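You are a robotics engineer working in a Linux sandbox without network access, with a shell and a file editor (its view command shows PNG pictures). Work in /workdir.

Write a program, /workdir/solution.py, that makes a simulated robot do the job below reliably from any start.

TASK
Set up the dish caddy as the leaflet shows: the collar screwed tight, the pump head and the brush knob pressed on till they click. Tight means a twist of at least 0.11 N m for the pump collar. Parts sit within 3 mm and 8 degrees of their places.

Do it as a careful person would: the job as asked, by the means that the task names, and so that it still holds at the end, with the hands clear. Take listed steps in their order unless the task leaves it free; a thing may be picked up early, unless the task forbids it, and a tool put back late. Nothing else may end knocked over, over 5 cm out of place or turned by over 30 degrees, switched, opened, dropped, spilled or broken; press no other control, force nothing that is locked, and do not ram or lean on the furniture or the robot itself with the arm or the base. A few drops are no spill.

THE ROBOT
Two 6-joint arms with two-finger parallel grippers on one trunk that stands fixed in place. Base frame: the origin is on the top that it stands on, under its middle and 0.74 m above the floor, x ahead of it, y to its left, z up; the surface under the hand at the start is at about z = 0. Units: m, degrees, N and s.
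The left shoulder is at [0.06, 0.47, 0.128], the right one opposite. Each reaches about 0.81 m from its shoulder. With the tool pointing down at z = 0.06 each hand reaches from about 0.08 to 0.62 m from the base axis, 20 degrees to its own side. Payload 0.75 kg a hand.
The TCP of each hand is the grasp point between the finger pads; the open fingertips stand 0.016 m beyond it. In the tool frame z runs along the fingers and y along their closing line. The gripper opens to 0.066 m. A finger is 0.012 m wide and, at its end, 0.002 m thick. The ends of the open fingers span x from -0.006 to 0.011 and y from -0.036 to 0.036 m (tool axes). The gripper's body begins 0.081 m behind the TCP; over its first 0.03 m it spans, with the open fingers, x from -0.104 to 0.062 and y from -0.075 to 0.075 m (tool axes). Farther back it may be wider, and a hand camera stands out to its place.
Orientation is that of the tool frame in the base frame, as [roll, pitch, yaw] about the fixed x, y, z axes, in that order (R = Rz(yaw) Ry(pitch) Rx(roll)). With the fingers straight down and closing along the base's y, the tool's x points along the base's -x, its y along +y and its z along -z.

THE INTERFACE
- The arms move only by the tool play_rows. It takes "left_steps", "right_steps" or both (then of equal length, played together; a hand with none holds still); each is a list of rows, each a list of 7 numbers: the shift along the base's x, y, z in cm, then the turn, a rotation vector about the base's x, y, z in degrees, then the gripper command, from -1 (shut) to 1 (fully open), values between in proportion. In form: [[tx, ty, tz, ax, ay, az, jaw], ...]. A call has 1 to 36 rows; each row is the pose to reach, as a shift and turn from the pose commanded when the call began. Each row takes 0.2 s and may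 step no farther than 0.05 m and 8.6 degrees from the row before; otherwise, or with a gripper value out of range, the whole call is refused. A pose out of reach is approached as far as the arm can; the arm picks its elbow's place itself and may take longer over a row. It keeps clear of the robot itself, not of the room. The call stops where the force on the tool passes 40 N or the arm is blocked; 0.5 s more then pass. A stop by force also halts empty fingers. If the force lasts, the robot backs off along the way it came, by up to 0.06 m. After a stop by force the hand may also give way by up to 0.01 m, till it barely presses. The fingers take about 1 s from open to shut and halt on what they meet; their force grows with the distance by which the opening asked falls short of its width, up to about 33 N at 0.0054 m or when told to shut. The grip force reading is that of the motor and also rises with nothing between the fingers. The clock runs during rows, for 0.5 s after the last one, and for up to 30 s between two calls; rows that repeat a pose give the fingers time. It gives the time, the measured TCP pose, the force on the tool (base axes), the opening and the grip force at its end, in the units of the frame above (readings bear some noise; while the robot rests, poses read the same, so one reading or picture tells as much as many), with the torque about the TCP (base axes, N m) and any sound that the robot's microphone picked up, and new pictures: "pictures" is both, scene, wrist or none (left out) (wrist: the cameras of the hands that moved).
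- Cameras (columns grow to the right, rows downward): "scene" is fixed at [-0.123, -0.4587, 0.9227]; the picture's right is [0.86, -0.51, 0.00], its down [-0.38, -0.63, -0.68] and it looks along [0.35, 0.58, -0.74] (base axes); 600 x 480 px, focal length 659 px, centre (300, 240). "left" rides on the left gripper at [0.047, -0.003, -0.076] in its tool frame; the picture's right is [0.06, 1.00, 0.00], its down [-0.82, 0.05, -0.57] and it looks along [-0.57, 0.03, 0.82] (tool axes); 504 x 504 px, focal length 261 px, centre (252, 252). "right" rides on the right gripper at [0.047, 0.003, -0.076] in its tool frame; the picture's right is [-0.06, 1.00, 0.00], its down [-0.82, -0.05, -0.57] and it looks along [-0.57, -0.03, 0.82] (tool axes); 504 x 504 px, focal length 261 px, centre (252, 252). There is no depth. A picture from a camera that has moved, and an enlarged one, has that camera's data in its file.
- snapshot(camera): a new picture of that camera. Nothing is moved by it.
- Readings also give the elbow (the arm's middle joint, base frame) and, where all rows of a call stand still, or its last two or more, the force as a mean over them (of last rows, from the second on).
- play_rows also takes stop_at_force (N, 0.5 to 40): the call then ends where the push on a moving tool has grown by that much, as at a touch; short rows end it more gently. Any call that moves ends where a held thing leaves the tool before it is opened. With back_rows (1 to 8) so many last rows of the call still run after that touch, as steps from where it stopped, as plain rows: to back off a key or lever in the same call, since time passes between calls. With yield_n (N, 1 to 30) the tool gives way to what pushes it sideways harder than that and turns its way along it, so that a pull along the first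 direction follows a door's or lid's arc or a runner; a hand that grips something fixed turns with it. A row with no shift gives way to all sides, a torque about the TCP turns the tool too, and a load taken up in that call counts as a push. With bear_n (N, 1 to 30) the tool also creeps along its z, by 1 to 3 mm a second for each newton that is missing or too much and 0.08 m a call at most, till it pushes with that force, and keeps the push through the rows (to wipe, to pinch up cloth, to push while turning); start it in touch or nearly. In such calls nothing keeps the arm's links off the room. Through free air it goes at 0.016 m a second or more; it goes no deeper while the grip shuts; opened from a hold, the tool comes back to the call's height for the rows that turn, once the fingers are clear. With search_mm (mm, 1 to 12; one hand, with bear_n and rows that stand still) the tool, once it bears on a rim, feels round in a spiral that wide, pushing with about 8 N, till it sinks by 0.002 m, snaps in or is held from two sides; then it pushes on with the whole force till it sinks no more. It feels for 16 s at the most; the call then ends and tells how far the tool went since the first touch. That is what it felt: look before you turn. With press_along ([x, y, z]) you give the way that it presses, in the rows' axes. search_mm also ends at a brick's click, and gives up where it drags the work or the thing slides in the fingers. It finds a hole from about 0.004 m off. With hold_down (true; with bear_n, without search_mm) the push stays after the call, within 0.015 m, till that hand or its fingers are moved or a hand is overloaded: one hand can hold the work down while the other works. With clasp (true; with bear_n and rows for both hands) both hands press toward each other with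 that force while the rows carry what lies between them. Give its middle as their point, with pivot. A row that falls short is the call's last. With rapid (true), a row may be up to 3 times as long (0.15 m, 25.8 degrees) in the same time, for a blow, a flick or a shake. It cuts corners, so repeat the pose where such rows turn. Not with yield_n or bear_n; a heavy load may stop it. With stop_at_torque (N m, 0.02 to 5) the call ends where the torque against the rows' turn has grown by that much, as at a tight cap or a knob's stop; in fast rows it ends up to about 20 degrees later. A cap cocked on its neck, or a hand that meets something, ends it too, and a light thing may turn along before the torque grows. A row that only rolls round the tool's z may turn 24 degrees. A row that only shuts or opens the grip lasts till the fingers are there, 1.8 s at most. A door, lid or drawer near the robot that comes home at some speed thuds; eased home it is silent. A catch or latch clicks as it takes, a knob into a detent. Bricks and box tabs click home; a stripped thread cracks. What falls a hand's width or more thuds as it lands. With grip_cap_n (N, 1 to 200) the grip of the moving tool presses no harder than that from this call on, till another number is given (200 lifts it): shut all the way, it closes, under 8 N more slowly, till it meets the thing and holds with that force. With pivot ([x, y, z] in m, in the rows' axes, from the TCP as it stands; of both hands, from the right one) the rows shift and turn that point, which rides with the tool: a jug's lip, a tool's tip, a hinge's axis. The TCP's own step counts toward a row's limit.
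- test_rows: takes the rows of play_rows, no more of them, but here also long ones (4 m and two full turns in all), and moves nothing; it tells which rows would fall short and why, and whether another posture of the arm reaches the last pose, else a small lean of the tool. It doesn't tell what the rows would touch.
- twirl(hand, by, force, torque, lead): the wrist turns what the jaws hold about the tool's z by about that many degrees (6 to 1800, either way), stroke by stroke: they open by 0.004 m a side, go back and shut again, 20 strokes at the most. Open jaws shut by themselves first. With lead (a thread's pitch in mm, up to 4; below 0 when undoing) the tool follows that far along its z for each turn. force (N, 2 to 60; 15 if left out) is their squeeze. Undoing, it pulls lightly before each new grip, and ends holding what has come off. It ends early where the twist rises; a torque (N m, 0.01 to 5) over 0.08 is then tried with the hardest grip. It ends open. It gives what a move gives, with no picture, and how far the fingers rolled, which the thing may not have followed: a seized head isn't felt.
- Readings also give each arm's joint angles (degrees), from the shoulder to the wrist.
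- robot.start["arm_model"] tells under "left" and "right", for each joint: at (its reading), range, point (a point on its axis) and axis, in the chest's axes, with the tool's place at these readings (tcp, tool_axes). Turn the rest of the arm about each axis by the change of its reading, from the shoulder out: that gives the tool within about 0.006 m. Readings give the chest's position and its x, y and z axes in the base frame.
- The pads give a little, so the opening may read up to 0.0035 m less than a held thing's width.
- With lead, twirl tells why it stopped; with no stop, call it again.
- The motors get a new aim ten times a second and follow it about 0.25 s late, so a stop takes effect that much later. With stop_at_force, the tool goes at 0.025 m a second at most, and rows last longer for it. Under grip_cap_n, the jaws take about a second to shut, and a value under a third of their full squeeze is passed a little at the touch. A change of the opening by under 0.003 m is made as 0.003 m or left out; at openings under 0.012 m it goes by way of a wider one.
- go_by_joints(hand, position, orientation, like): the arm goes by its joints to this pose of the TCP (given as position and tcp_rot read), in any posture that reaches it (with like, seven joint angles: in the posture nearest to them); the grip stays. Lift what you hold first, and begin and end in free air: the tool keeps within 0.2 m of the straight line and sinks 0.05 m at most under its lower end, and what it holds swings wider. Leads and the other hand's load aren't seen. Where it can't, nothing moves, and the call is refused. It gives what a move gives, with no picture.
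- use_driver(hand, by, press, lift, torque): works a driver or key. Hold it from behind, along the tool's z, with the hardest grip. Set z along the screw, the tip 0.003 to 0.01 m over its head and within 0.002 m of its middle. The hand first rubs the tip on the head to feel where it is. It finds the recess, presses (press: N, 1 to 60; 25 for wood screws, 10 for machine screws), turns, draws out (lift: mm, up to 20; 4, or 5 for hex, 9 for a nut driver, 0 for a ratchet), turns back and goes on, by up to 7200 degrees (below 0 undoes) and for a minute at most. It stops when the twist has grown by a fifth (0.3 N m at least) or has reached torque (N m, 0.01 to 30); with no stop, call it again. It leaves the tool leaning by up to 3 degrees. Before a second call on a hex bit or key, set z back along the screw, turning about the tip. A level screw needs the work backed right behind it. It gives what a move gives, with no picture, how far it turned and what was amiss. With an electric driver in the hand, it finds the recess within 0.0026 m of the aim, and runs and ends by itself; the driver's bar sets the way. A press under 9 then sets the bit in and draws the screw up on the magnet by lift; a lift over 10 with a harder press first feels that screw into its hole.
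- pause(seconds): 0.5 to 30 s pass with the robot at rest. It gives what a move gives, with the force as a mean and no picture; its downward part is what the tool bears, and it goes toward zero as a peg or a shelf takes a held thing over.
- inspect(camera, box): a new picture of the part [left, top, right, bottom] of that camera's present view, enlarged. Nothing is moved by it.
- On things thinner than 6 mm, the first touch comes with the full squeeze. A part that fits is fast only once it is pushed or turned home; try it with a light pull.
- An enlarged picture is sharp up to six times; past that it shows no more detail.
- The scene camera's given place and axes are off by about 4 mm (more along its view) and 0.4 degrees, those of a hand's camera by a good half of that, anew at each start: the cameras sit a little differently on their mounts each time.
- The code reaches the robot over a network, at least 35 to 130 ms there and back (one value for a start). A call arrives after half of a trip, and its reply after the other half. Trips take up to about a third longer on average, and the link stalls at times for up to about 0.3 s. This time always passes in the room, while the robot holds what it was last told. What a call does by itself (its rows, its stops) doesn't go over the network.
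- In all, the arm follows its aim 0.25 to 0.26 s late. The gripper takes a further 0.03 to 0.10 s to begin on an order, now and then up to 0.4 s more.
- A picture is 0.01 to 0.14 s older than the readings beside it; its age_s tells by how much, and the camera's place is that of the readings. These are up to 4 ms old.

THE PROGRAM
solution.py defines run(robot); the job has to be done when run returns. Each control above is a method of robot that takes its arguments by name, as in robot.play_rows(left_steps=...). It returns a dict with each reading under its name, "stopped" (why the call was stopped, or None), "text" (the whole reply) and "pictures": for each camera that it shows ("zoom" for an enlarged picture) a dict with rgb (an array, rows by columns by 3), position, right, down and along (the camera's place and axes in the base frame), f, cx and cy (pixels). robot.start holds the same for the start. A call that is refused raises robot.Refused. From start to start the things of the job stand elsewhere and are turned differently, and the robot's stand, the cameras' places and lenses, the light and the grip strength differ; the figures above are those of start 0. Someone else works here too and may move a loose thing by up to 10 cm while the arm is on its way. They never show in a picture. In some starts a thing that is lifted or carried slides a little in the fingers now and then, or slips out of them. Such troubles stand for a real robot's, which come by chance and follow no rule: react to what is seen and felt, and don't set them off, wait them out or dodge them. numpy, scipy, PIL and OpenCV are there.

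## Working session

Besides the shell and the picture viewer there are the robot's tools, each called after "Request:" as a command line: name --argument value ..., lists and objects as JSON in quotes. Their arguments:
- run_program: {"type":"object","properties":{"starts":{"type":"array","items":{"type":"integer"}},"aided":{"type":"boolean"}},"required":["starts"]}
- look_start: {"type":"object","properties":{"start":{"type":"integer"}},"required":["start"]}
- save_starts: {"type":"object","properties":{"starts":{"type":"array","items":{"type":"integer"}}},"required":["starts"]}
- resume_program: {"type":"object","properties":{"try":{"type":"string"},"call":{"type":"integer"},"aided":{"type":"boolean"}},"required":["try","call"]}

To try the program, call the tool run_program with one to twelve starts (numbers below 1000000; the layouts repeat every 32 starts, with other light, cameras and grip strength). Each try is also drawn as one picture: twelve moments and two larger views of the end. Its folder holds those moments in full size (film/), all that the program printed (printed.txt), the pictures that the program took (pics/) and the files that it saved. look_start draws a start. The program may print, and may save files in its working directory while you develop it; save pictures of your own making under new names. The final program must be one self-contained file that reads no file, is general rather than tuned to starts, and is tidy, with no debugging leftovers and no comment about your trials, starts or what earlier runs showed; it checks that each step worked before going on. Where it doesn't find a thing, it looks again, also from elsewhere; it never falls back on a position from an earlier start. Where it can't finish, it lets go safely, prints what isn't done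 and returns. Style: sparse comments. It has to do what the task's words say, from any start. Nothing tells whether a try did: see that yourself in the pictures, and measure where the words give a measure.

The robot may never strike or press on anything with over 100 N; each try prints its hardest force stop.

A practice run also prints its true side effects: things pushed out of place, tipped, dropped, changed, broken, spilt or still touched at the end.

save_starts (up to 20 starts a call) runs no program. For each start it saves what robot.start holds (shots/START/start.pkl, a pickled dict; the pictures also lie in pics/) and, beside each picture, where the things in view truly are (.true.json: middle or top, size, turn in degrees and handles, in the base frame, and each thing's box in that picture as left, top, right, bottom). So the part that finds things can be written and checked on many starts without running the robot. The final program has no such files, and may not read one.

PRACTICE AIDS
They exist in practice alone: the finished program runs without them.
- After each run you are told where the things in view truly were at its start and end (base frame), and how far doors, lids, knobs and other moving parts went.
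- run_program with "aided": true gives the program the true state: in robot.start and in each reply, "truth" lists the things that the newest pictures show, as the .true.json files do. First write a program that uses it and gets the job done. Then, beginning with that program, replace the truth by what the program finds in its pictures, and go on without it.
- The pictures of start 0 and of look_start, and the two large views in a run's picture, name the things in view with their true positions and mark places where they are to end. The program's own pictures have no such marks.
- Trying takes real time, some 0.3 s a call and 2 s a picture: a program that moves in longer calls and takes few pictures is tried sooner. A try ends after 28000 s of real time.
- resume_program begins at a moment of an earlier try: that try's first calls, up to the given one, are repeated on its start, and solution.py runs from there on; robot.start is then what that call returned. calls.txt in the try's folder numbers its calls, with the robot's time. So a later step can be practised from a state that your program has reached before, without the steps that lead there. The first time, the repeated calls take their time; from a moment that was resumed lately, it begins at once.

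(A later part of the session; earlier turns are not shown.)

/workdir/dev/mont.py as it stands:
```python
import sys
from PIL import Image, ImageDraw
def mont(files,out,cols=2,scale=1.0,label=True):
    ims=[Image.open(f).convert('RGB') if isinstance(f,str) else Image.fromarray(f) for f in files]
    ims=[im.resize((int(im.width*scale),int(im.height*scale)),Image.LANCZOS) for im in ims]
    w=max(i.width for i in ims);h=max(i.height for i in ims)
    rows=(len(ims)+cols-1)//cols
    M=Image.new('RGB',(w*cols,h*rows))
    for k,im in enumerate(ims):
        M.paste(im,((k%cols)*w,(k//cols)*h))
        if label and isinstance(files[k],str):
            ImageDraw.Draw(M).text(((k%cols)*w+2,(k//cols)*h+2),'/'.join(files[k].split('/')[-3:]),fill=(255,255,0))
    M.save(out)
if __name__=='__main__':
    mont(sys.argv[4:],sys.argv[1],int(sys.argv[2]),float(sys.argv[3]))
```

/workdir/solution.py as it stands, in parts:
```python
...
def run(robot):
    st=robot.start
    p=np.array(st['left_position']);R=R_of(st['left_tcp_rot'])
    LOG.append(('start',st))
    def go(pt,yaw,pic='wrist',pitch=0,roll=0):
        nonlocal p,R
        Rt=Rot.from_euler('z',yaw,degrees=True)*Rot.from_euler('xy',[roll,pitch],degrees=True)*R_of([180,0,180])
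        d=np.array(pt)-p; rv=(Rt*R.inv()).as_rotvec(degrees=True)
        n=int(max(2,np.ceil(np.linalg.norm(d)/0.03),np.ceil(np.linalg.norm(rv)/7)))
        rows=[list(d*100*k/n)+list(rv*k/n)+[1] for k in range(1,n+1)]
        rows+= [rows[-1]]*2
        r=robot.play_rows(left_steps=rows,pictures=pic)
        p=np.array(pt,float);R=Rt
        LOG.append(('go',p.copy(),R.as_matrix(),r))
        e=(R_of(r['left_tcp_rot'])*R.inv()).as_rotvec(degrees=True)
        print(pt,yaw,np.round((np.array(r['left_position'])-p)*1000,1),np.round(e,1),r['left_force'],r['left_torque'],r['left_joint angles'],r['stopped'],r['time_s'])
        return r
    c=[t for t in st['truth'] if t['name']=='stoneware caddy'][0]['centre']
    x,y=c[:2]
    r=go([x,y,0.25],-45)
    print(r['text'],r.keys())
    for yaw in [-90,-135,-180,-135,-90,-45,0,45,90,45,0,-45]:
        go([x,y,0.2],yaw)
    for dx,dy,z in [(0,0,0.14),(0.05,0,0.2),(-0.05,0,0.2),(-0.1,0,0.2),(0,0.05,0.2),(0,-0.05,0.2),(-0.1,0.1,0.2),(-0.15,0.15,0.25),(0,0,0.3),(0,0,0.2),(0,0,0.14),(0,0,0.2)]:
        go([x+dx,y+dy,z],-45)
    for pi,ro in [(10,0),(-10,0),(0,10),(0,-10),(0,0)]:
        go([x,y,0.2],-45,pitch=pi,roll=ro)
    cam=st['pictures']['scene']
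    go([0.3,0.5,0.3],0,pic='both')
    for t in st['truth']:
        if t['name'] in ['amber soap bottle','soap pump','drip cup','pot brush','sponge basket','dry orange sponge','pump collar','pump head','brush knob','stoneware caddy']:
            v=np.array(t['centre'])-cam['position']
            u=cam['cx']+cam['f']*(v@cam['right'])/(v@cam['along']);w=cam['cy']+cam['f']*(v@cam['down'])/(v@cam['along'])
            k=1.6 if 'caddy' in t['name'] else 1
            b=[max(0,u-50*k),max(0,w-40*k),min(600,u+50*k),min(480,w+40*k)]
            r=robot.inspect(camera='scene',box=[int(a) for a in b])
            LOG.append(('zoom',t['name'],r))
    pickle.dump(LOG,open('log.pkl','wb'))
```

View /workdir/tmp/c.png

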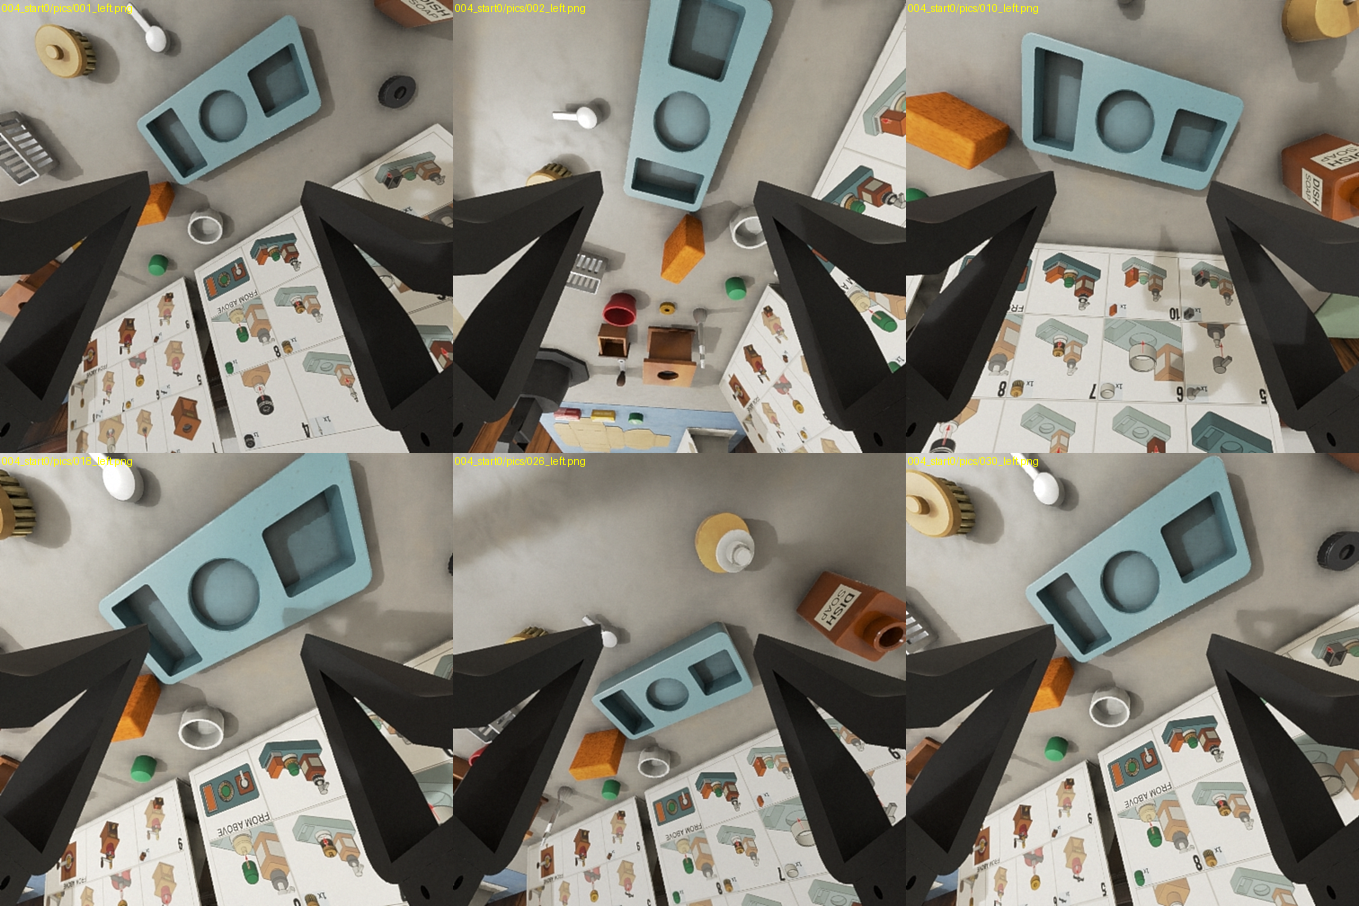

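```bash
cd /workdir; cat > dev/vis0.py <<'EOF'
import numpy as np, cv2
from scipy.spatial.transform import Rotation as Rot
MM=1e-3
def pose(p=(0,0,0),R=None,yaw=0.):
    T=np.eye(4);T[:3,3]=p
    T[:3,:3]=Rot.from_euler('z',yaw,degrees=True).as_matrix() if R is None else R
    return T
def inv(T):
    return pose(-T[:3,:3].T@T[:3,3],T[:3,:3].T)
def apply(T,P): return P@T[:3,:3].T+T[:3,3]
def twist(v): return pose(v[:3],Rot.from_rotvec(v[3:]).as_matrix())
def untwist(T): return np.r_[T[:3,3],Rot.from_matrix(T[:3,:3]).as_rotvec()]
class Loft:
    def __init__(s,rings,at=(0,0),hole=False):
        # ring: (z,r[,hx,hy][,flag])
        s.rings=np.array([(r[0],r[1],*(r[2:4] if len(r)>=4 else (r[1],r[1]))) for r in rings],float)*MM
        s.sharp=[r[-1] if len(r)%2 else 1 for r in rings]
        s.at=np.array(at)*MM;s.hole=hole
    def inside(s,P,eps):
        z=P[...,2];R=s.rings
        r,hx,hy=(np.interp(z,R[:,0],R[:,k]) for k in (1,2,3))
        qx=np.abs(P[...,0]-s.at[0])-hx+r;qy=np.abs(P[...,1]-s.at[1])-hy+r
        d=np.hypot(np.maximum(qx,0),np.maximum(qy,0))+np.minimum(np.maximum(qx,qy),0)-r
        e=-eps if s.hole else eps
        return (d<-e)&(z>R[0,0]+e)&(z<R[-1,0]-e)
    def rims(s,n):
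        P=[];D=[]
        for (z,r,hx,hy),sh in zip(s.rings,s.sharp):
            if not sh: continue
            if hx-r<1e-6 and hy-r<1e-6:
                a=(np.arange(n)+.5)*2*np.pi/n;c=np.zeros((n,2))
            else:
                a=[];c=[];m=n//4
                for k,(sx,sy) in enumerate([(1,1),(-1,1),(-1,-1),(1,-1)]):
                    c0=np.array([sx*(hx-r),sy*(hy-r)]);c1=c0*([-1,1] if k%2==0 else [1,-1])
                    a+=[(k+.25)*np.pi/2,(k+.75)*np.pi/2];c+=[c0,c0]
                    for t in (np.arange(m)+.5)/m: a.append((k+1)*np.pi/2);c.append(c0+(c1-c0)*t)
                a=np.array(a);c=np.array(c)
            P.append(np.c_[s.at+c+r*np.c_[np.cos(a),np.sin(a)],np.full(len(a),z)])
            D.append(np.c_[-np.sin(a),np.cos(a),0*a])
        return P,D
    def limbs(s,eye,m=8):
        P=[];D=[]
        if s.hole: return P,D
        for A,B in zip(s.rings[:-1],s.rings[1:]):
            if B[0]-A[0]<2.5*MM: continue
            box=A[2]-A[1]>1e-6 or A[3]-A[1]>1e-6
            for sx,sy in ([(1,1),(-1,1),(-1,-1),(1,-1)] if box else [(0,0)]):
                ca=s.at+[sx*(A[2]-A[1]),sy*(A[3]-A[1])];cb=s.at+[sx*(B[2]-B[1]),sy*(B[3]-B[1])]
                e=eye[:2]-ca;q=(A[1]-(A[1]-B[1])/(B[0]-A[0])*(eye[2]-A[0]))/np.hypot(*e)
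                if abs(q)>=1: continue
                for sg in (1,-1):
                    th=np.arctan2(e[1],e[0])+sg*np.arccos(q);nn=np.array([np.cos(th),np.sin(th)])
                    if nn[0]*sx<0 or nn[1]*sy<0: continue
                    a=np.r_[ca+A[1]*nn,A[0]];b=np.r_[cb+B[1]*nn,B[0]]
                    t=((np.arange(m)+.5)/m)[:,None]
                    P.append(a+(b-a)*t);D.append(np.tile((b-a)/np.linalg.norm(b-a),(m,1)))
        return P,D
STEPS=np.r_[np.arange(1,60,1.2),np.arange(60,200,4)]*MM
class Shape:
    def __init__(s,*lofts,n=48): s.lofts=lofts;s.n=n
    def inside(s,P,eps=.15*MM):
        m=np.zeros(P.shape[:-1],bool)
        for l in s.lofts:
            m=m&~l.inside(P,eps) if l.hole else m|l.inside(P,eps)
        return m
    def hides(s,P,eye):
        d=eye-P;d/=np.linalg.norm(d,axis=1)[:,None]
        return s.inside(P[:,None]+d[:,None]*STEPS[None,:,None]).any(1)
    def edges(s,eye):
        P=[];D=[]
        for l in s.lofts:
            for a,b in (l.rims(s.n),l.limbs(eye)): P+=a;D+=b
        return np.vstack(P),np.vstack(D)
class View:
    def __init__(s,pic):
        s.rgb=pic['rgb'];s.f=pic['f'];s.c=np.array([pic['cx'],pic['cy']])-.5
        R=np.array([pic['right'],pic['down'],pic['along']]).T
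        s.T=pose(pic['position'],Rot.from_matrix(R).as_matrix())
        s.img=cv2.GaussianBlur(s.rgb.astype(np.float32),(0,0),.6)
    def project(s,P): return P[...,:2]/P[...,2:]*s.f+s.c
    def sample(s,uv): 
        uv=uv.astype(np.float32)
        return cv2.remap(s.img,uv[...,0],uv[...,1],cv2.INTER_CUBIC,borderMode=cv2.BORDER_REPLICATE)
def match(v,T,P,D,L):
    Q=apply(T,P);uv=v.project(Q);t=v.project(apply(T,P+D*1e-4))-uv;t/=np.linalg.norm(t,axis=1)[:,None]+1e-12
    n=np.c_[t[:,1],-t[:,0]]
    s=np.arange(-L-1,L+1.01,.5)
    g=sum(v.sample(uv[:,None]+n[:,None]*s[None,:,None]+k*t[:,None]) for k in(-1.2,0,1.2))/3
    g=np.linalg.norm(g[:,2:]-g[:,:-2],axis=2);s=s[1:-1]
    pk=(g[:,1:-1]>=g[:,:-2])&(g[:,1:-1]>g[:,2:])
    sc=pk*np.sqrt(g[:,1:-1])*np.exp(-.5*(s[1:-1]/(L*.7))**2)
    k=sc.argmax(1)+1;i=np.arange(len(k))
    a,b,c=g[i,k-1],g[i,k],g[i,k+1]
    off=s[k]+.25*(a-c)/np.minimum(a-2*b+c,-1e-6)
    h,w=v.rgb.shape[:2]
    ok=(sc.max(1)>0)&(b>3)&(uv[:,0]>2)&(uv[:,1]>2)&(uv[:,0]<w-3)&(uv[:,1]<h-3)&(Q[:,2]>.01)
    return uv+n*np.clip(off,-L,L)[:,None],n,ok*np.clip(b/15,0,1)
def draw(v,shape,T,scale=1,img=None,col=(255,0,255)):
    eye=inv(T)[:3,3];P,D=shape.edges(eye);k=~shape.hides(P,eye)
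    if img is None: img=cv2.resize(v.rgb,None,fx=scale,fy=scale,interpolation=cv2.INTER_CUBIC)
    for u in (v.project(apply(T,P[k]))+.5)*scale-.5:
        cv2.circle(img,(int(round(u[0]*16)),int(round(u[1]*16))),14,col,-1,cv2.LINE_AA,4)
    return img
EOF
cat > dev/dims.py <<'EOF'
from vis0 import *
D0=dict(
caddy=dict(hx=96.7,hy=46.7,r=12,z=33.7,sx=-59,sh=26.5,sr=4,rx=6,rr=28.5,bx=66,bhx=20.5,bhy=39.5,br=4),
bottle=dict(h=25,r=4,z=87,nr=11.7,ni=8.3),
pump=dict(tr=2.8,z0=64,z1=70,br=7.3,z2=87,z3=90,fr=12,ur=6,z4=109,sr=4),
holder=dict(r=22,z=46,hr=4.5),
cup=dict(r=27,ri=24,z=26),
brush=dict(r=22,z0=22,z1=34,r1=20,z2=36,pr=6,rb=20),
basket=dict(hx=19,hy=38,r=3,ix=17,iy=36,z=46),
sponge=dict(hx=14,hy=33,r=3,z=71.5,b=.3),
collar=dict(r=16,z=16,hr=6.7),
head=dict(r=11,z=18,w=4,z0=9,z1=17,l=36),
knob=dict(r=17,z0=18,r1=14,z=28),
)
def make(n,d):
    g=type('d',(),d)
    if n=='caddy': return Shape(Loft([(0,12,97,47,0),(g.z,g.r,g.hx,g.hy)]),Loft([(10,g.sr,g.sh,g.sh,0),(g.z,g.sr,g.sh,g.sh),(40,g.sr,g.sh,g.sh,0)],(g.sx,0),True),Loft([(20,g.rr,0),(g.z,g.rr),(40,g.rr,0)],(g.rx,0),True),Loft([(10,g.br,g.bhx,g.bhy,0),(g.z,g.br,g.bhx,g.bhy),(40,g.br,g.bhx,g.bhy,0)],(g.bx,0),True),n=64)
    if n=='bottle': return Shape(Loft([(0,g.r,g.h,g.h),(g.z,g.r,g.h,g.h)]),Loft([(g.z,g.nr),(103,g.nr)]),Loft([(20,g.ni,0),(103,g.ni),(110,g.ni,0)],hole=True))
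    if n=='pump': return Shape(Loft([(0,g.tr,0),(40,g.tr,0),(g.z0,g.tr,0),(g.z1,g.br,0),(g.z2,g.br,0)]),Loft([(g.z2,g.fr),(g.z3,g.fr)]),Loft([(g.z3,g.ur,0),(g.z4,g.ur)]),Loft([(g.z4,g.sr,0),(120,g.sr)]),n=32)
    if n=='holder': return Shape(Loft([(0,g.r),(g.z,g.r)]),Loft([(8,g.hr,0),(g.z,g.hr),(50,g.hr,0)],hole=True))
    if n=='cup': return Shape(Loft([(0,g.r),(g.z,g.r)]),Loft([(3,g.ri,0),(g.z,g.ri),(30,g.ri,0)],hole=True))
    if n=='brush': return Shape(Loft([(0,g.rb,0),(g.z0,g.rb,0)]),Loft([(g.z0,g.r),(g.z1,g.r),(g.z2,g.r1,0)]),Loft([(g.z2,g.pr),(46,g.pr)]))
    if n=='basket': return Shape(Loft([(0,g.r,g.hx,g.hy),(g.z,g.r,g.hx,g.hy)]),Loft([(3,1,g.ix,g.iy,0),(g.z,1,g.ix,g.iy),(50,1,g.ix,g.iy,0)],hole=True))
    if n=='sponge': return Shape(Loft([(g.b,g.r,g.hx,g.hy),(g.z,g.r,g.hx,g.hy)]))
    if n=='collar': return Shape(Loft([(0,g.r),(g.z,g.r)]),Loft([(-1,g.hr,0),(g.z,g.hr),(20,g.hr,0)],hole=True))
    if n=='head': return Shape(Loft([(0,g.r),(g.z,g.r)]),Loft([(g.z0,1,g.w,(g.l-8)/2),(g.z1,1,g.w,(g.l-8)/2)],(0,-(g.l+8)/2)),n=32)
    if n=='knob': return Shape(Loft([(0,g.r),(g.z0,g.r,0),(g.z,g.r1)]))
NAME={'stoneware caddy':'caddy','amber soap bottle':'bottle','soap pump':'pump','drip cup':'cup','pot brush':'brush','sponge basket':'basket','dry orange sponge':'sponge','pump collar':'collar','pump head':'head','brush knob':'knob','wooden pump holder':'holder'}
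def truepose(t):
    n=NAME[t['name']];T=pose([*t['centre'][:2],t['foot_top_z'][0]],yaw=t['yaw'])
    if n=='head': T=T@pose([0,.0125,0])
    return T
def fit(v,sh,T,Ls,sig):
    """T: object in camera; sig prior (object axes)"""
    T0=T.copy()
    for L in Ls:
        eye=inv(T)[:3,3];P,D=sh.edges(eye);k=~sh.hides(P,eye);P=P[k];D=D[k]
        m,n,w=match(v,T,P,D,L)
        for it in range(4):
            res=lambda T:((v.project(apply(T,P))-m)*n).sum(1)
            r=res(T);J=np.array([(res(T@twist(e*1e-5))-r)/1e-5 for e in np.eye(6)]).T
            W=w/(1+(r/max(.3,L*.25))**2)
            H=J.T@(J*W[:,None])+np.diag(1/np.array(sig)**2);b=J.T@(W*r)+untwist(inv(T0)@T)/np.array(sig)**2
            T=T@twist(-np.linalg.solve(H,b))
    return T,np.sqrt((W*r*r).sum()/W.sum()),W.mean()
EOF
cat > dev/t1.py <<'EOF'
from dims import *
import pickle
from mont import mont
L=pickle.load(open('../runs/004_start0/log.pkl','rb'))
tr={NAME[t['name']]:truepose(t) for t in L[0][1]['truth'] if t['name'] in NAME}
ims=[]
for e in L:
    if e[0]!='zoom':continue
    n=NAME[e[1]];v=View(e[2]['pictures']['zoom']);sh=make(n,D0[n])
    T=inv(v.T)@tr[n]
    best=max((fit(v,sh,T@pose([a,b,0]),[20,10,5,3,2],[.01,.01,1e-5,1e-5,1e-5,.03]) for a in(-.006,0,.006) for b in (-.006,0,.006)),key=lambda x:x[2])
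    print(n,np.round((v.T@best[0])[:3,3]-tr[n][:3,3],4),best[1:])
    im=draw(v,sh,best[0],2)
    u=v.project(apply(best[0],sh.edges(np.array([1,1,1.]))[0]));c=(u.min(0)+u.max(0)).astype(int);h=int((u.max(0)-u.min(0)).max()+15)
    im=im[max(0,c[1]-h):c[1]+h,max(0,c[0]-h):c[0]+h];ims.append(cv2.resize(im,(450,450*im.shape[0]//im.shape[1]),interpolation=cv2.INTER_AREA))
mont(ims,'../tmp/c.png',4)
EOF
cd dev; python3 t1.py
```

```text
caddy [ 0.0044 -0.0044 -0.    ] (np.float64(0.578610512874764), np.float64(0.2857156461427194))
bottle [ 0.0063 -0.0021  0.    ] (np.float64(0.5410835525271347), np.float64(0.3562589832340633))
pump [ 0.0053 -0.0005  0.    ] (np.float64(0.42531996750206497), np.float64(0.42798443854782064))
cup [ 0.0041 -0.0044  0.    ] (np.float64(0.5439341521365093), np.float64(0.4425203174417079))
brush [ 0.003  -0.0021 -0.    ] (np.float64(0.5134998189153445), np.float64(0.4686284410770625))
basket [ 0.002  -0.0038  0.    ] (np.float64(0.40211600143834997), np.float64(0.5164339649652445))
sponge [ 0.0024 -0.0045 -0.    ] (np.float64(0.41864676286492697), np.float64(0.4349883673479067))
collar [ 0.0059 -0.002  -0.    ] (np.float64(0.35843472236737317), np.float64(0.6214979520053264))
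head [ 0.004  -0.0015 -0.    ] (np.float64(0.4771948149746537), np.float64(0.38463289025499686))
knob [ 0.0019 -0.0061  0.    ] (np.float64(0.5533533268392509), np.float64(0.3836368095684491))
```

View /workdir/tmp/c.png

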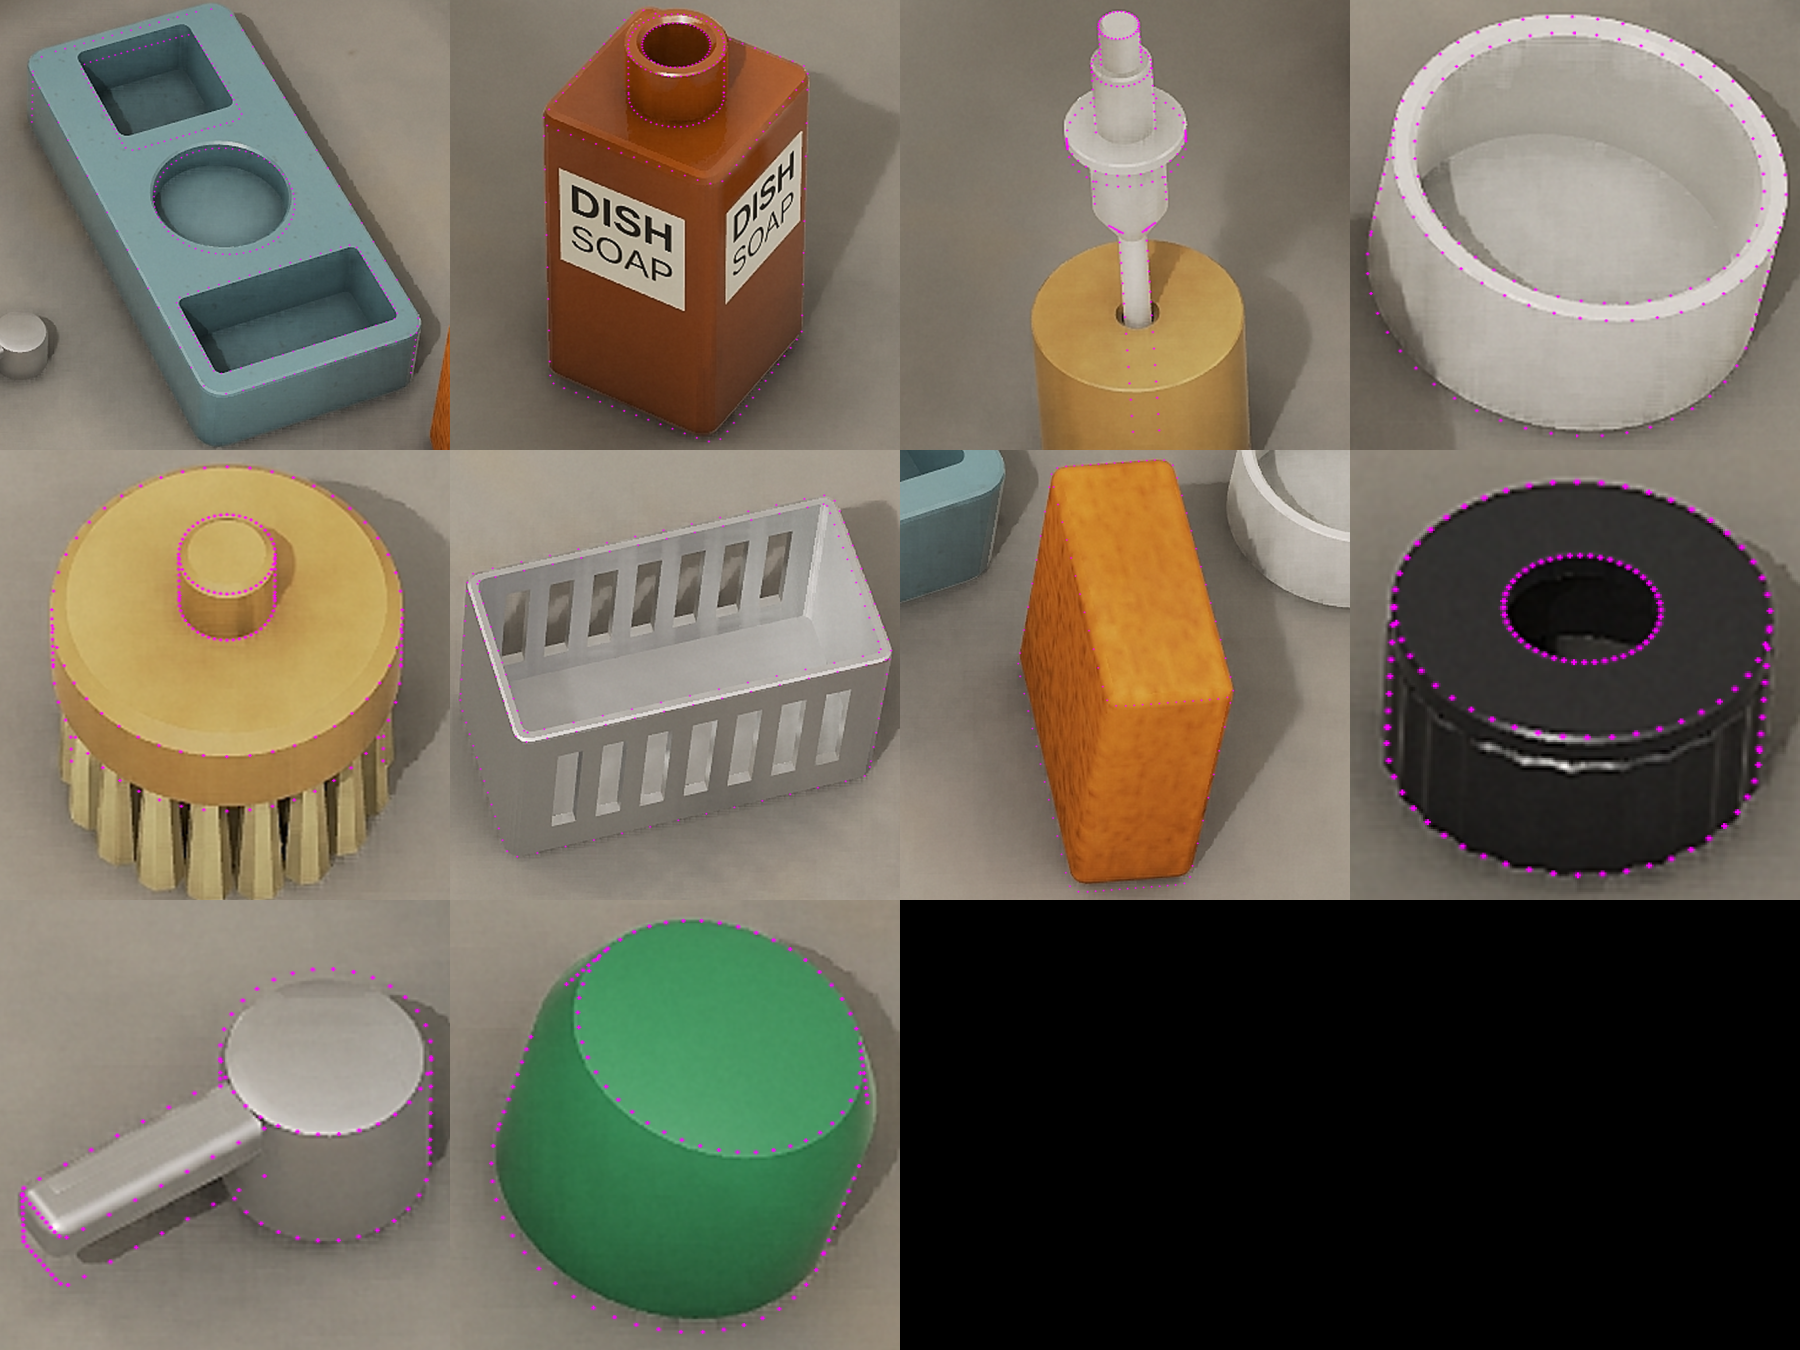

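```bash
cd /workdir/dev; cat >> dims.py <<'EOF'
def fitdims(n,d,obs,free,Ls,sig,verbose=True):
    """obs: list of [view,T,mask]"""
    d=dict(d)
    for L in Ls:
        sh=make(n,d);shs=[make(n,{**d,k:d[k]+.001}) for k in free]
        H=np.eye(len(free))*.05;b=np.zeros(len(free));rr=[]
        for o in obs:
            v=o[0];T=o[1]=fit(v,sh,o[1],[L],sig)[0]
            eye=inv(T)[:3,3];P,D=sh.edges(eye);k=~sh.hides(P,eye)
            m,nn,w=match(v,T,P[k],D[k],L)
            if len(o)>2: w=w*o[2](m)
            res=lambda T,P:((v.project(apply(T,P[k]))-m)*nn).sum(1)
            r=res(T,P);J=np.array([(res(T@twist(e*1e-5),P)-r)/1e-5 for e in np.eye(6)]).T
            try: K=np.array([(res(T,s.edges(eye)[0])-r)/.001 for s in shs]).T
            except Exception: continue
            W=w/(1+(r/max(.4,L*.3))**2)
            A=J.T@(J*W[:,None])+np.diag(1/np.array(sig)**2);B=J.T@(K*W[:,None])
            H+=K.T@(K*W[:,None])-B.T@np.linalg.solve(A,B);b+=K.T@(W*r)-B.T@np.linalg.solve(A,J.T@(W*r))
            rr.append((np.sqrt((W*r*r).sum()/W.sum()),W.mean()))
        for k,x in zip(free,-np.linalg.solve(H,b)): d[k]+=x
    if verbose: print(n,np.round(np.mean(rr,0),3),{k:round(float(d[k]),2) for k in d})
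    return d
def dark(v):
    m=cv2.dilate((cv2.GaussianBlur(v.rgb,(0,0),1).max(2)<62).astype(np.uint8),np.ones((7,7)));m[:185]=0
    return lambda uv:1-m[np.clip(uv[:,1].astype(int),0,503),np.clip(uv[:,0].astype(int),0,503)]
EOF
cat > t2.py <<'EOF'
from dims import *
import pickle
from mont import mont
np.set_printoptions(precision=2,suppress=True,linewidth=200)
d=dict(D0['caddy'],sx=-63,rx=4)
out={}
for run in ['004_start0','004_start32']:
    L=pickle.load(open(f'../runs/{run}/log.pkl','rb'))
    tr={NAME[t['name']]:truepose(t) for t in L[0][1]['truth'] if t['name'] in NAME}
    obs=[];G=[e for e in L if e[0]=='go'][:-1]
    for e in G:
        v=View(e[3]['pictures']['left']);sh=make('caddy',d)
        T=inv(v.T)@tr['caddy']
        best=max((fit(v,sh,T@pose([a,b,0]),[14,8,5,3,2],[.01,.01,.01,.05,.05,.05]) for a in(-.008,0,.008) for b in (-.008,0,.008)),key=lambda x:x[2])
        obs.append([v,best[0],dark(v)])
    d=fitdims('caddy',d,obs,[k for k in d if k not in('hx','z')],[6,4,3,2,2,2],[.01,.01,.01,.05,.05,.05])
    rec=[]
    for e,o in zip(G,obs):
        r=e[3];Tt=pose(r['left_position'],Rot.from_euler('xyz',r['left_tcp_rot'],degrees=True).as_matrix())
        X=inv(Tt)@o[0].T
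        Ttrue=tr['caddy']@inv(o[1])@inv(X)
        a=np.radians(r['left_joint angles'][0]);Rr=Rot.from_euler('z',a).as_matrix()
        print(np.array(r['left_joint angles'])[[0,1,3,4,5,6]],'dp',Rr@(Ttrue[:3,3]-Tt[:3,3])*1e3,'dR',Rr@Rot.from_matrix(Ttrue[:3,:3]@Tt[:3,:3].T).as_rotvec(degrees=True),np.array(fit(o[0],make('caddy',d),o[1],[2],[.01]*6)[1:]))
        rec.append((r['left_joint angles'],Tt,Ttrue,X,tr['caddy']@inv(o[1]),e[1],e[2]))
    out[run]=rec
    print(X)
pickle.dump(out,open('../tmp/poses.pkl','wb'))
mont([draw(obs[i][0],make('caddy',d),obs[i][1],3)[:700,200:1400] for i in (1,13)],'../tmp/c.png',1)
EOF
time python3 t2.py
```

```text
caddy [0.24 0.72] {'hx': 96.7, 'hy': 46.32, 'r': 10.51, 'z': 33.7, 'sx': -63.55, 'sh': 25.24, 'sr': 4.27, 'rx': 4.16, 'rr': 27.54, 'bx': 67.43, 'bhx': 19.32, 'bhy': 38.13, 'br': 3.55}
[46.   9.5 73.9  0.2 96.6  1.5] dp [-3.15  0.78 -1.73] dR [-0.89 -0.32  2.03] [0.14 0.93]
[ 46.3   9.8  82.3   0.6  88.1 -43.2] dp [-1.45  0.99 -1.26] dR [-0.97  0.17  2.16] [0.18 0.77]
[ 46.4   9.8  82.7   0.6  88.2 -88.4] dp [-1.27  1.7  -1.07] dR [-1.1   0.51  2.12] [0.2  0.79]
[  46.3   10.3   82.2    0.5   89.  -133.5] dp [-3.5   0.82 -1.13] dR [-0.65 -0.24  2.17] [0.19 0.87]
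[ 46.3  10.4  82.2   0.7  88.4 -88.8] dp [-1.63  1.93 -1.33] dR [-1.09  0.38  2.14] [0.18 0.81]
[ 46.3  10.4  82.6   0.8  87.8 -44.4] dp [-1.82  1.09 -1.35] dR [-1.04  0.18  2.14] [0.16 0.78]
[46.4 10.3 83.3  0.3 87.2  0.9] dp [-2.78  0.67 -1.19] dR [-0.82 -0.32  2.12] [0.19 0.87]
[46.7 10.3 83.3 -0.5 87.2 46.6] dp [-1.18  1.2  -1.06] dR [-0.88  0.06  2.15] [0.18 0.88]
[46.9 10.3 83.1 -0.7 87.8 91.6] dp [-1.74 -0.02 -1.39] dR [-0.36 -0.02  2.17] [0.19 0.79]
[ 47.   10.3  82.4  -0.8  88.5 136.8] dp [-1.04  0.12 -1.16] dR [-0.31  0.21  2.08] [0.23 0.7 ]
[47.  10.3 82.5 -0.8 88.  92.3] dp [-1.5  -0.27 -1.34] dR [-0.32  0.01  2.19] [0.2  0.78]
[47.  10.3 83.1 -0.7 87.4 47.1] dp [-14.97  14.36   8.86] dR [-5.77 -4.54  2.02] [0.47 0.45]
[46.6 10.3 83.3  0.1 87.2  1.6] dp [-2.49  0.8  -1.19] dR [-0.9  -0.2   2.13] [0.17 0.9 ]
[46.6 10.4 93.   0.2 76.2  1.6] dp [-2.    1.16 -0.74] dR [-1.02 -0.05  2.21] [0.23 0.76]
[42.  16.2 74.   0.1 89.7 -3. ] dp [-2.75  1.61 -1.23] dR [-1.18 -0.18  2.13] [0.21 0.74]
[51.9  4.4 91.7  0.2 85.2  6.8] dp [-2.29  0.49 -1.34] dR [-0.66 -0.23  2.18] [0.21 0.84]
[58.7 -0.9 97.4  0.1 84.6 13.6] dp [-1.31  0.41 -1.48] dR [-0.67  0.04  2.24] [0.23 0.74]
[41.3  2.5 92.5  0.2 84.9 -3.7] dp [-1.67  0.51 -1.17] dR [-0.99 -0.06  2.12] [0.23 0.77]
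[51.  16.7 73.3  0.2 89.8  6. ] dp [-2.83  1.28 -1.13] dR [-0.93 -0.15  2.08] [0.2  0.78]
[ 47.1 -16.4 113.2   0.2  83.8   2.1] dp [-0.47 -1.14 -0.29] dR [-0.6   0.18  2.34] [0.23 0.83]
[ 47.9 -30.2 114.1   0.2  96.2   2.9] dp [-0.2  -3.07 -0.79] dR [-0.43  0.11  2.25] [0.22 0.83]
[ 46.5  12.3  60.1   0.2 107.4   1.6] dp [-3.01 -0.4  -1.85] dR [-0.6  -0.24  1.88] [0.14 0.93]
[46.4 11.2 83.2  0.2 87.2  1.4] dp [-2.63  1.05 -1.13] dR [-0.9  -0.26  2.12] [0.17 0.89]
[46.6 11.2 92.8  0.2 76.1  1.4] dp [ 1.28 -1.65  2.53] dR [0.52 1.79 2.46] [0.33 0.55]
[46.5 11.  84.2  0.2 86.6  1.4] dp [-2.43  1.22 -1.03] dR [-0.94 -0.19  2.15] [0.19 0.87]
[46.5 16.  74.8  0.4 98.9  1.4] dp [-2.35  1.09 -0.96] dR [-0.71 -0.17  2.09] [0.15 0.89]
[46.7  4.4 92.3 -0.1 74.9  1.6] dp [ 1.79 -0.92  1.1 ] dR [-0.42  1.4   2.25] [0.26 0.65]
[51.3  9.7 83.7 -9.5 87.6  6.8] dp [-1.81  1.34 -1.71] dR [-1.05 -0.24  2.11] [0.23 0.79]
[41.9  9.7 83.6  9.9 87.4 -3.5] dp [ 9.94 -6.19  6.29] dR [1.77 4.38 2.21] [0.45 0.46]
[46.3  9.7 83.5  0.5 87.2  1.4] dp [-2.48  0.92 -1.33] dR [-0.92 -0.15  2.15] [0.17 0.89]
[[ 0.06 -0.82 -0.57  0.05]
 [ 1.    0.05  0.04 -0.  ]
 [-0.   -0.57  0.82 -0.07]
 [ 0.    0.    0.    1.  ]]
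caddy [0.22 0.74] {'hx': 96.7, 'hy': 46.38, 'r': 10.66, 'z': 33.7, 'sx': -63.52, 'sh': 25.13, 'sr': 4.3, 'rx': 4.1, 'rr': 27.38, 'bx': 67.33, 'bhx': 19.19, 'bhy': 37.93, 'br': 3.79}
[46.1  9.7 73.7  0.4 96.7  1.4] dp [-3.61 -3.23 -1.88] dR [-0.3  -0.2   1.89] [0.19 0.88]
[ 46.3  10.   83.    0.5  87.6 -43.5] dp [-3.27 -1.67 -1.26] dR [-0.61  0.09  2.03] [0.18 0.78]
[ 46.2  10.   82.9   0.8  88.1 -88.7] dp [-1.58  0.89 -0.96] dR [-1.27  0.53  2.02] [0.21 0.77]
[  46.4   10.3   82.4    0.4   88.7 -133.4] dp [-3.87 -0.01 -0.93] dR [-0.74 -0.21  2.  ] [0.2  0.86]
[ 46.3  10.3  82.5   0.6  88.2 -89.4] dp [-2.85  0.43 -0.96] dR [-1.07  0.25  2.04] [0.2  0.79]
[ 46.2  10.3  82.7   0.7  87.8 -44.2] dp [-2.9  -1.6  -1.38] dR [-0.7   0.12  2.02] [0.19 0.76]
[46.4 10.3 83.4  0.4 87.2  1.1] dp [-3.07 -2.35 -1.17] dR [-0.46 -0.11  1.98] [0.19 0.87]
[46.8 10.3 83.4 -0.3 87.2 46.7] dp [-0.69 -1.32 -1.17] dR [-0.75  0.54  2.02] [0.19 0.88]
[46.9 10.3 83.3 -0.6 87.4 91.7] dp [-0.7  -2.43 -1.6 ] dR [-0.2   0.41  2.07] [0.23 0.75]
[ 47.   10.3  82.7  -0.8  88.2 136.8] dp [-0.17 -0.9  -1.18] dR [-0.45  0.61  1.89] [0.24 0.68]
[47.  10.3 82.9 -0.8 87.7 92. ] dp [-0.7  -2.16 -1.35] dR [-0.29  0.4   2.07] [0.21 0.77]
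[46.8 10.3 83.3 -0.4 87.1 47. ] dp [-0.92 -1.6  -1.26] dR [-0.65  0.45  2.03] [0.17 0.9 ]
[46.6 10.3 83.4  0.2 87.2  1.7] dp [-2.78 -2.2  -1.27] dR [-0.48 -0.08  2.02] [0.18 0.89]
[46.7 11.  92.5  0.2 76.2  1.7] dp [-2.36 -1.47 -0.79] dR [-0.66  0.1   2.12] [0.25 0.73]
[42.2 16.5 73.6  0.2 89.9 -2.8] dp [-3.29 -1.22 -1.41] dR [-0.79  0.01  1.99] [0.23 0.72]
[51.8  4.9 91.2  0.2 85.3  6.7] dp [-2.06 -2.24 -1.38] dR [-0.34  0.02  2.07] [0.22 0.81]
[58.6 -0.8 97.7  0.1 84.4 13.5] dp [-1.27 -2.57 -1.69] dR [-0.28  0.19  2.09] [0.25 0.71]
[41.8  2.4 92.7  0.1 84.8 -3.2] dp [-2.3  -2.08 -0.99] dR [-0.66  0.09  1.97] [0.27 0.72]
[50.9 16.7 73.4  0.1 89.9  5.8] dp [-2.89 -1.44 -1.11] dR [-0.58  0.04  1.93] [0.2  0.79]
[ 47.5 -16.3 113.3   0.1  83.7   2.5] dp [-1.37 -3.93 -1.57] dR [-0.25  0.    2.05] [0.3  0.74]
[ 48.1 -30.  113.8   0.1  96.4   3.1] dp [-1.2  -7.19 -0.66] dR [0.08 0.19 2.24] [0.29 0.75]
[ 46.7  11.7  61.4   0.1 106.8   1.7] dp [-3.55 -2.63 -2.3 ] dR [-0.41 -0.16  1.75] [0.2  0.87]
[46.6 11.1 83.2  0.1 87.4  1.6] dp [-2.89 -1.61 -1.08] dR [-0.62  0.09  2.01] [0.17 0.89]
[46.4 11.1 92.8  0.1 76.3  1.4] dp [-2.38 -1.61 -0.53] dR [-0.62  0.09  2.1 ] [0.24 0.74]
[46.4 11.  83.9  0.1 87.   1.4] dp [-2.78 -1.6  -1.14] dR [-0.58 -0.01  2.  ] [0.2  0.85]
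[46.4 16.2 74.4  0.4 99.3  1.4] dp [-2.82 -2.2  -1.11] dR [-0.29  0.01  1.92] [0.18 0.85]
[46.6  4.4 92.4  0.  74.7  1.5] dp [-2.4  -1.58 -1.3 ] dR [-0.92  0.12  2.01] [0.23 0.74]
[51.3  9.6 83.8 -9.6 87.6  6.4] dp [-2.05 -1.63 -1.91] dR [-0.73  0.06  1.98] [0.23 0.78]
[41.8  9.7 83.7 10.  87.2 -3.7] dp [-2.99 -2.03 -0.58] dR [-0.52  0.21  1.95] [0.19 0.87]
[46.4  9.7 83.7  0.4 87.2  1.1] dp [-2.6  -1.92 -1.27] dR [-0.62  0.06  2.02] [0.18 0.89]
[[ 0.06 -0.82 -0.57  0.05]
 [ 1.    0.05  0.03 -0.  ]
 [-0.   -0.58  0.82 -0.07]
 [ 0.    0.    0.    1.  ]]
real	0m23.258s
user	0m23.090s
sys	0m0.254s
```

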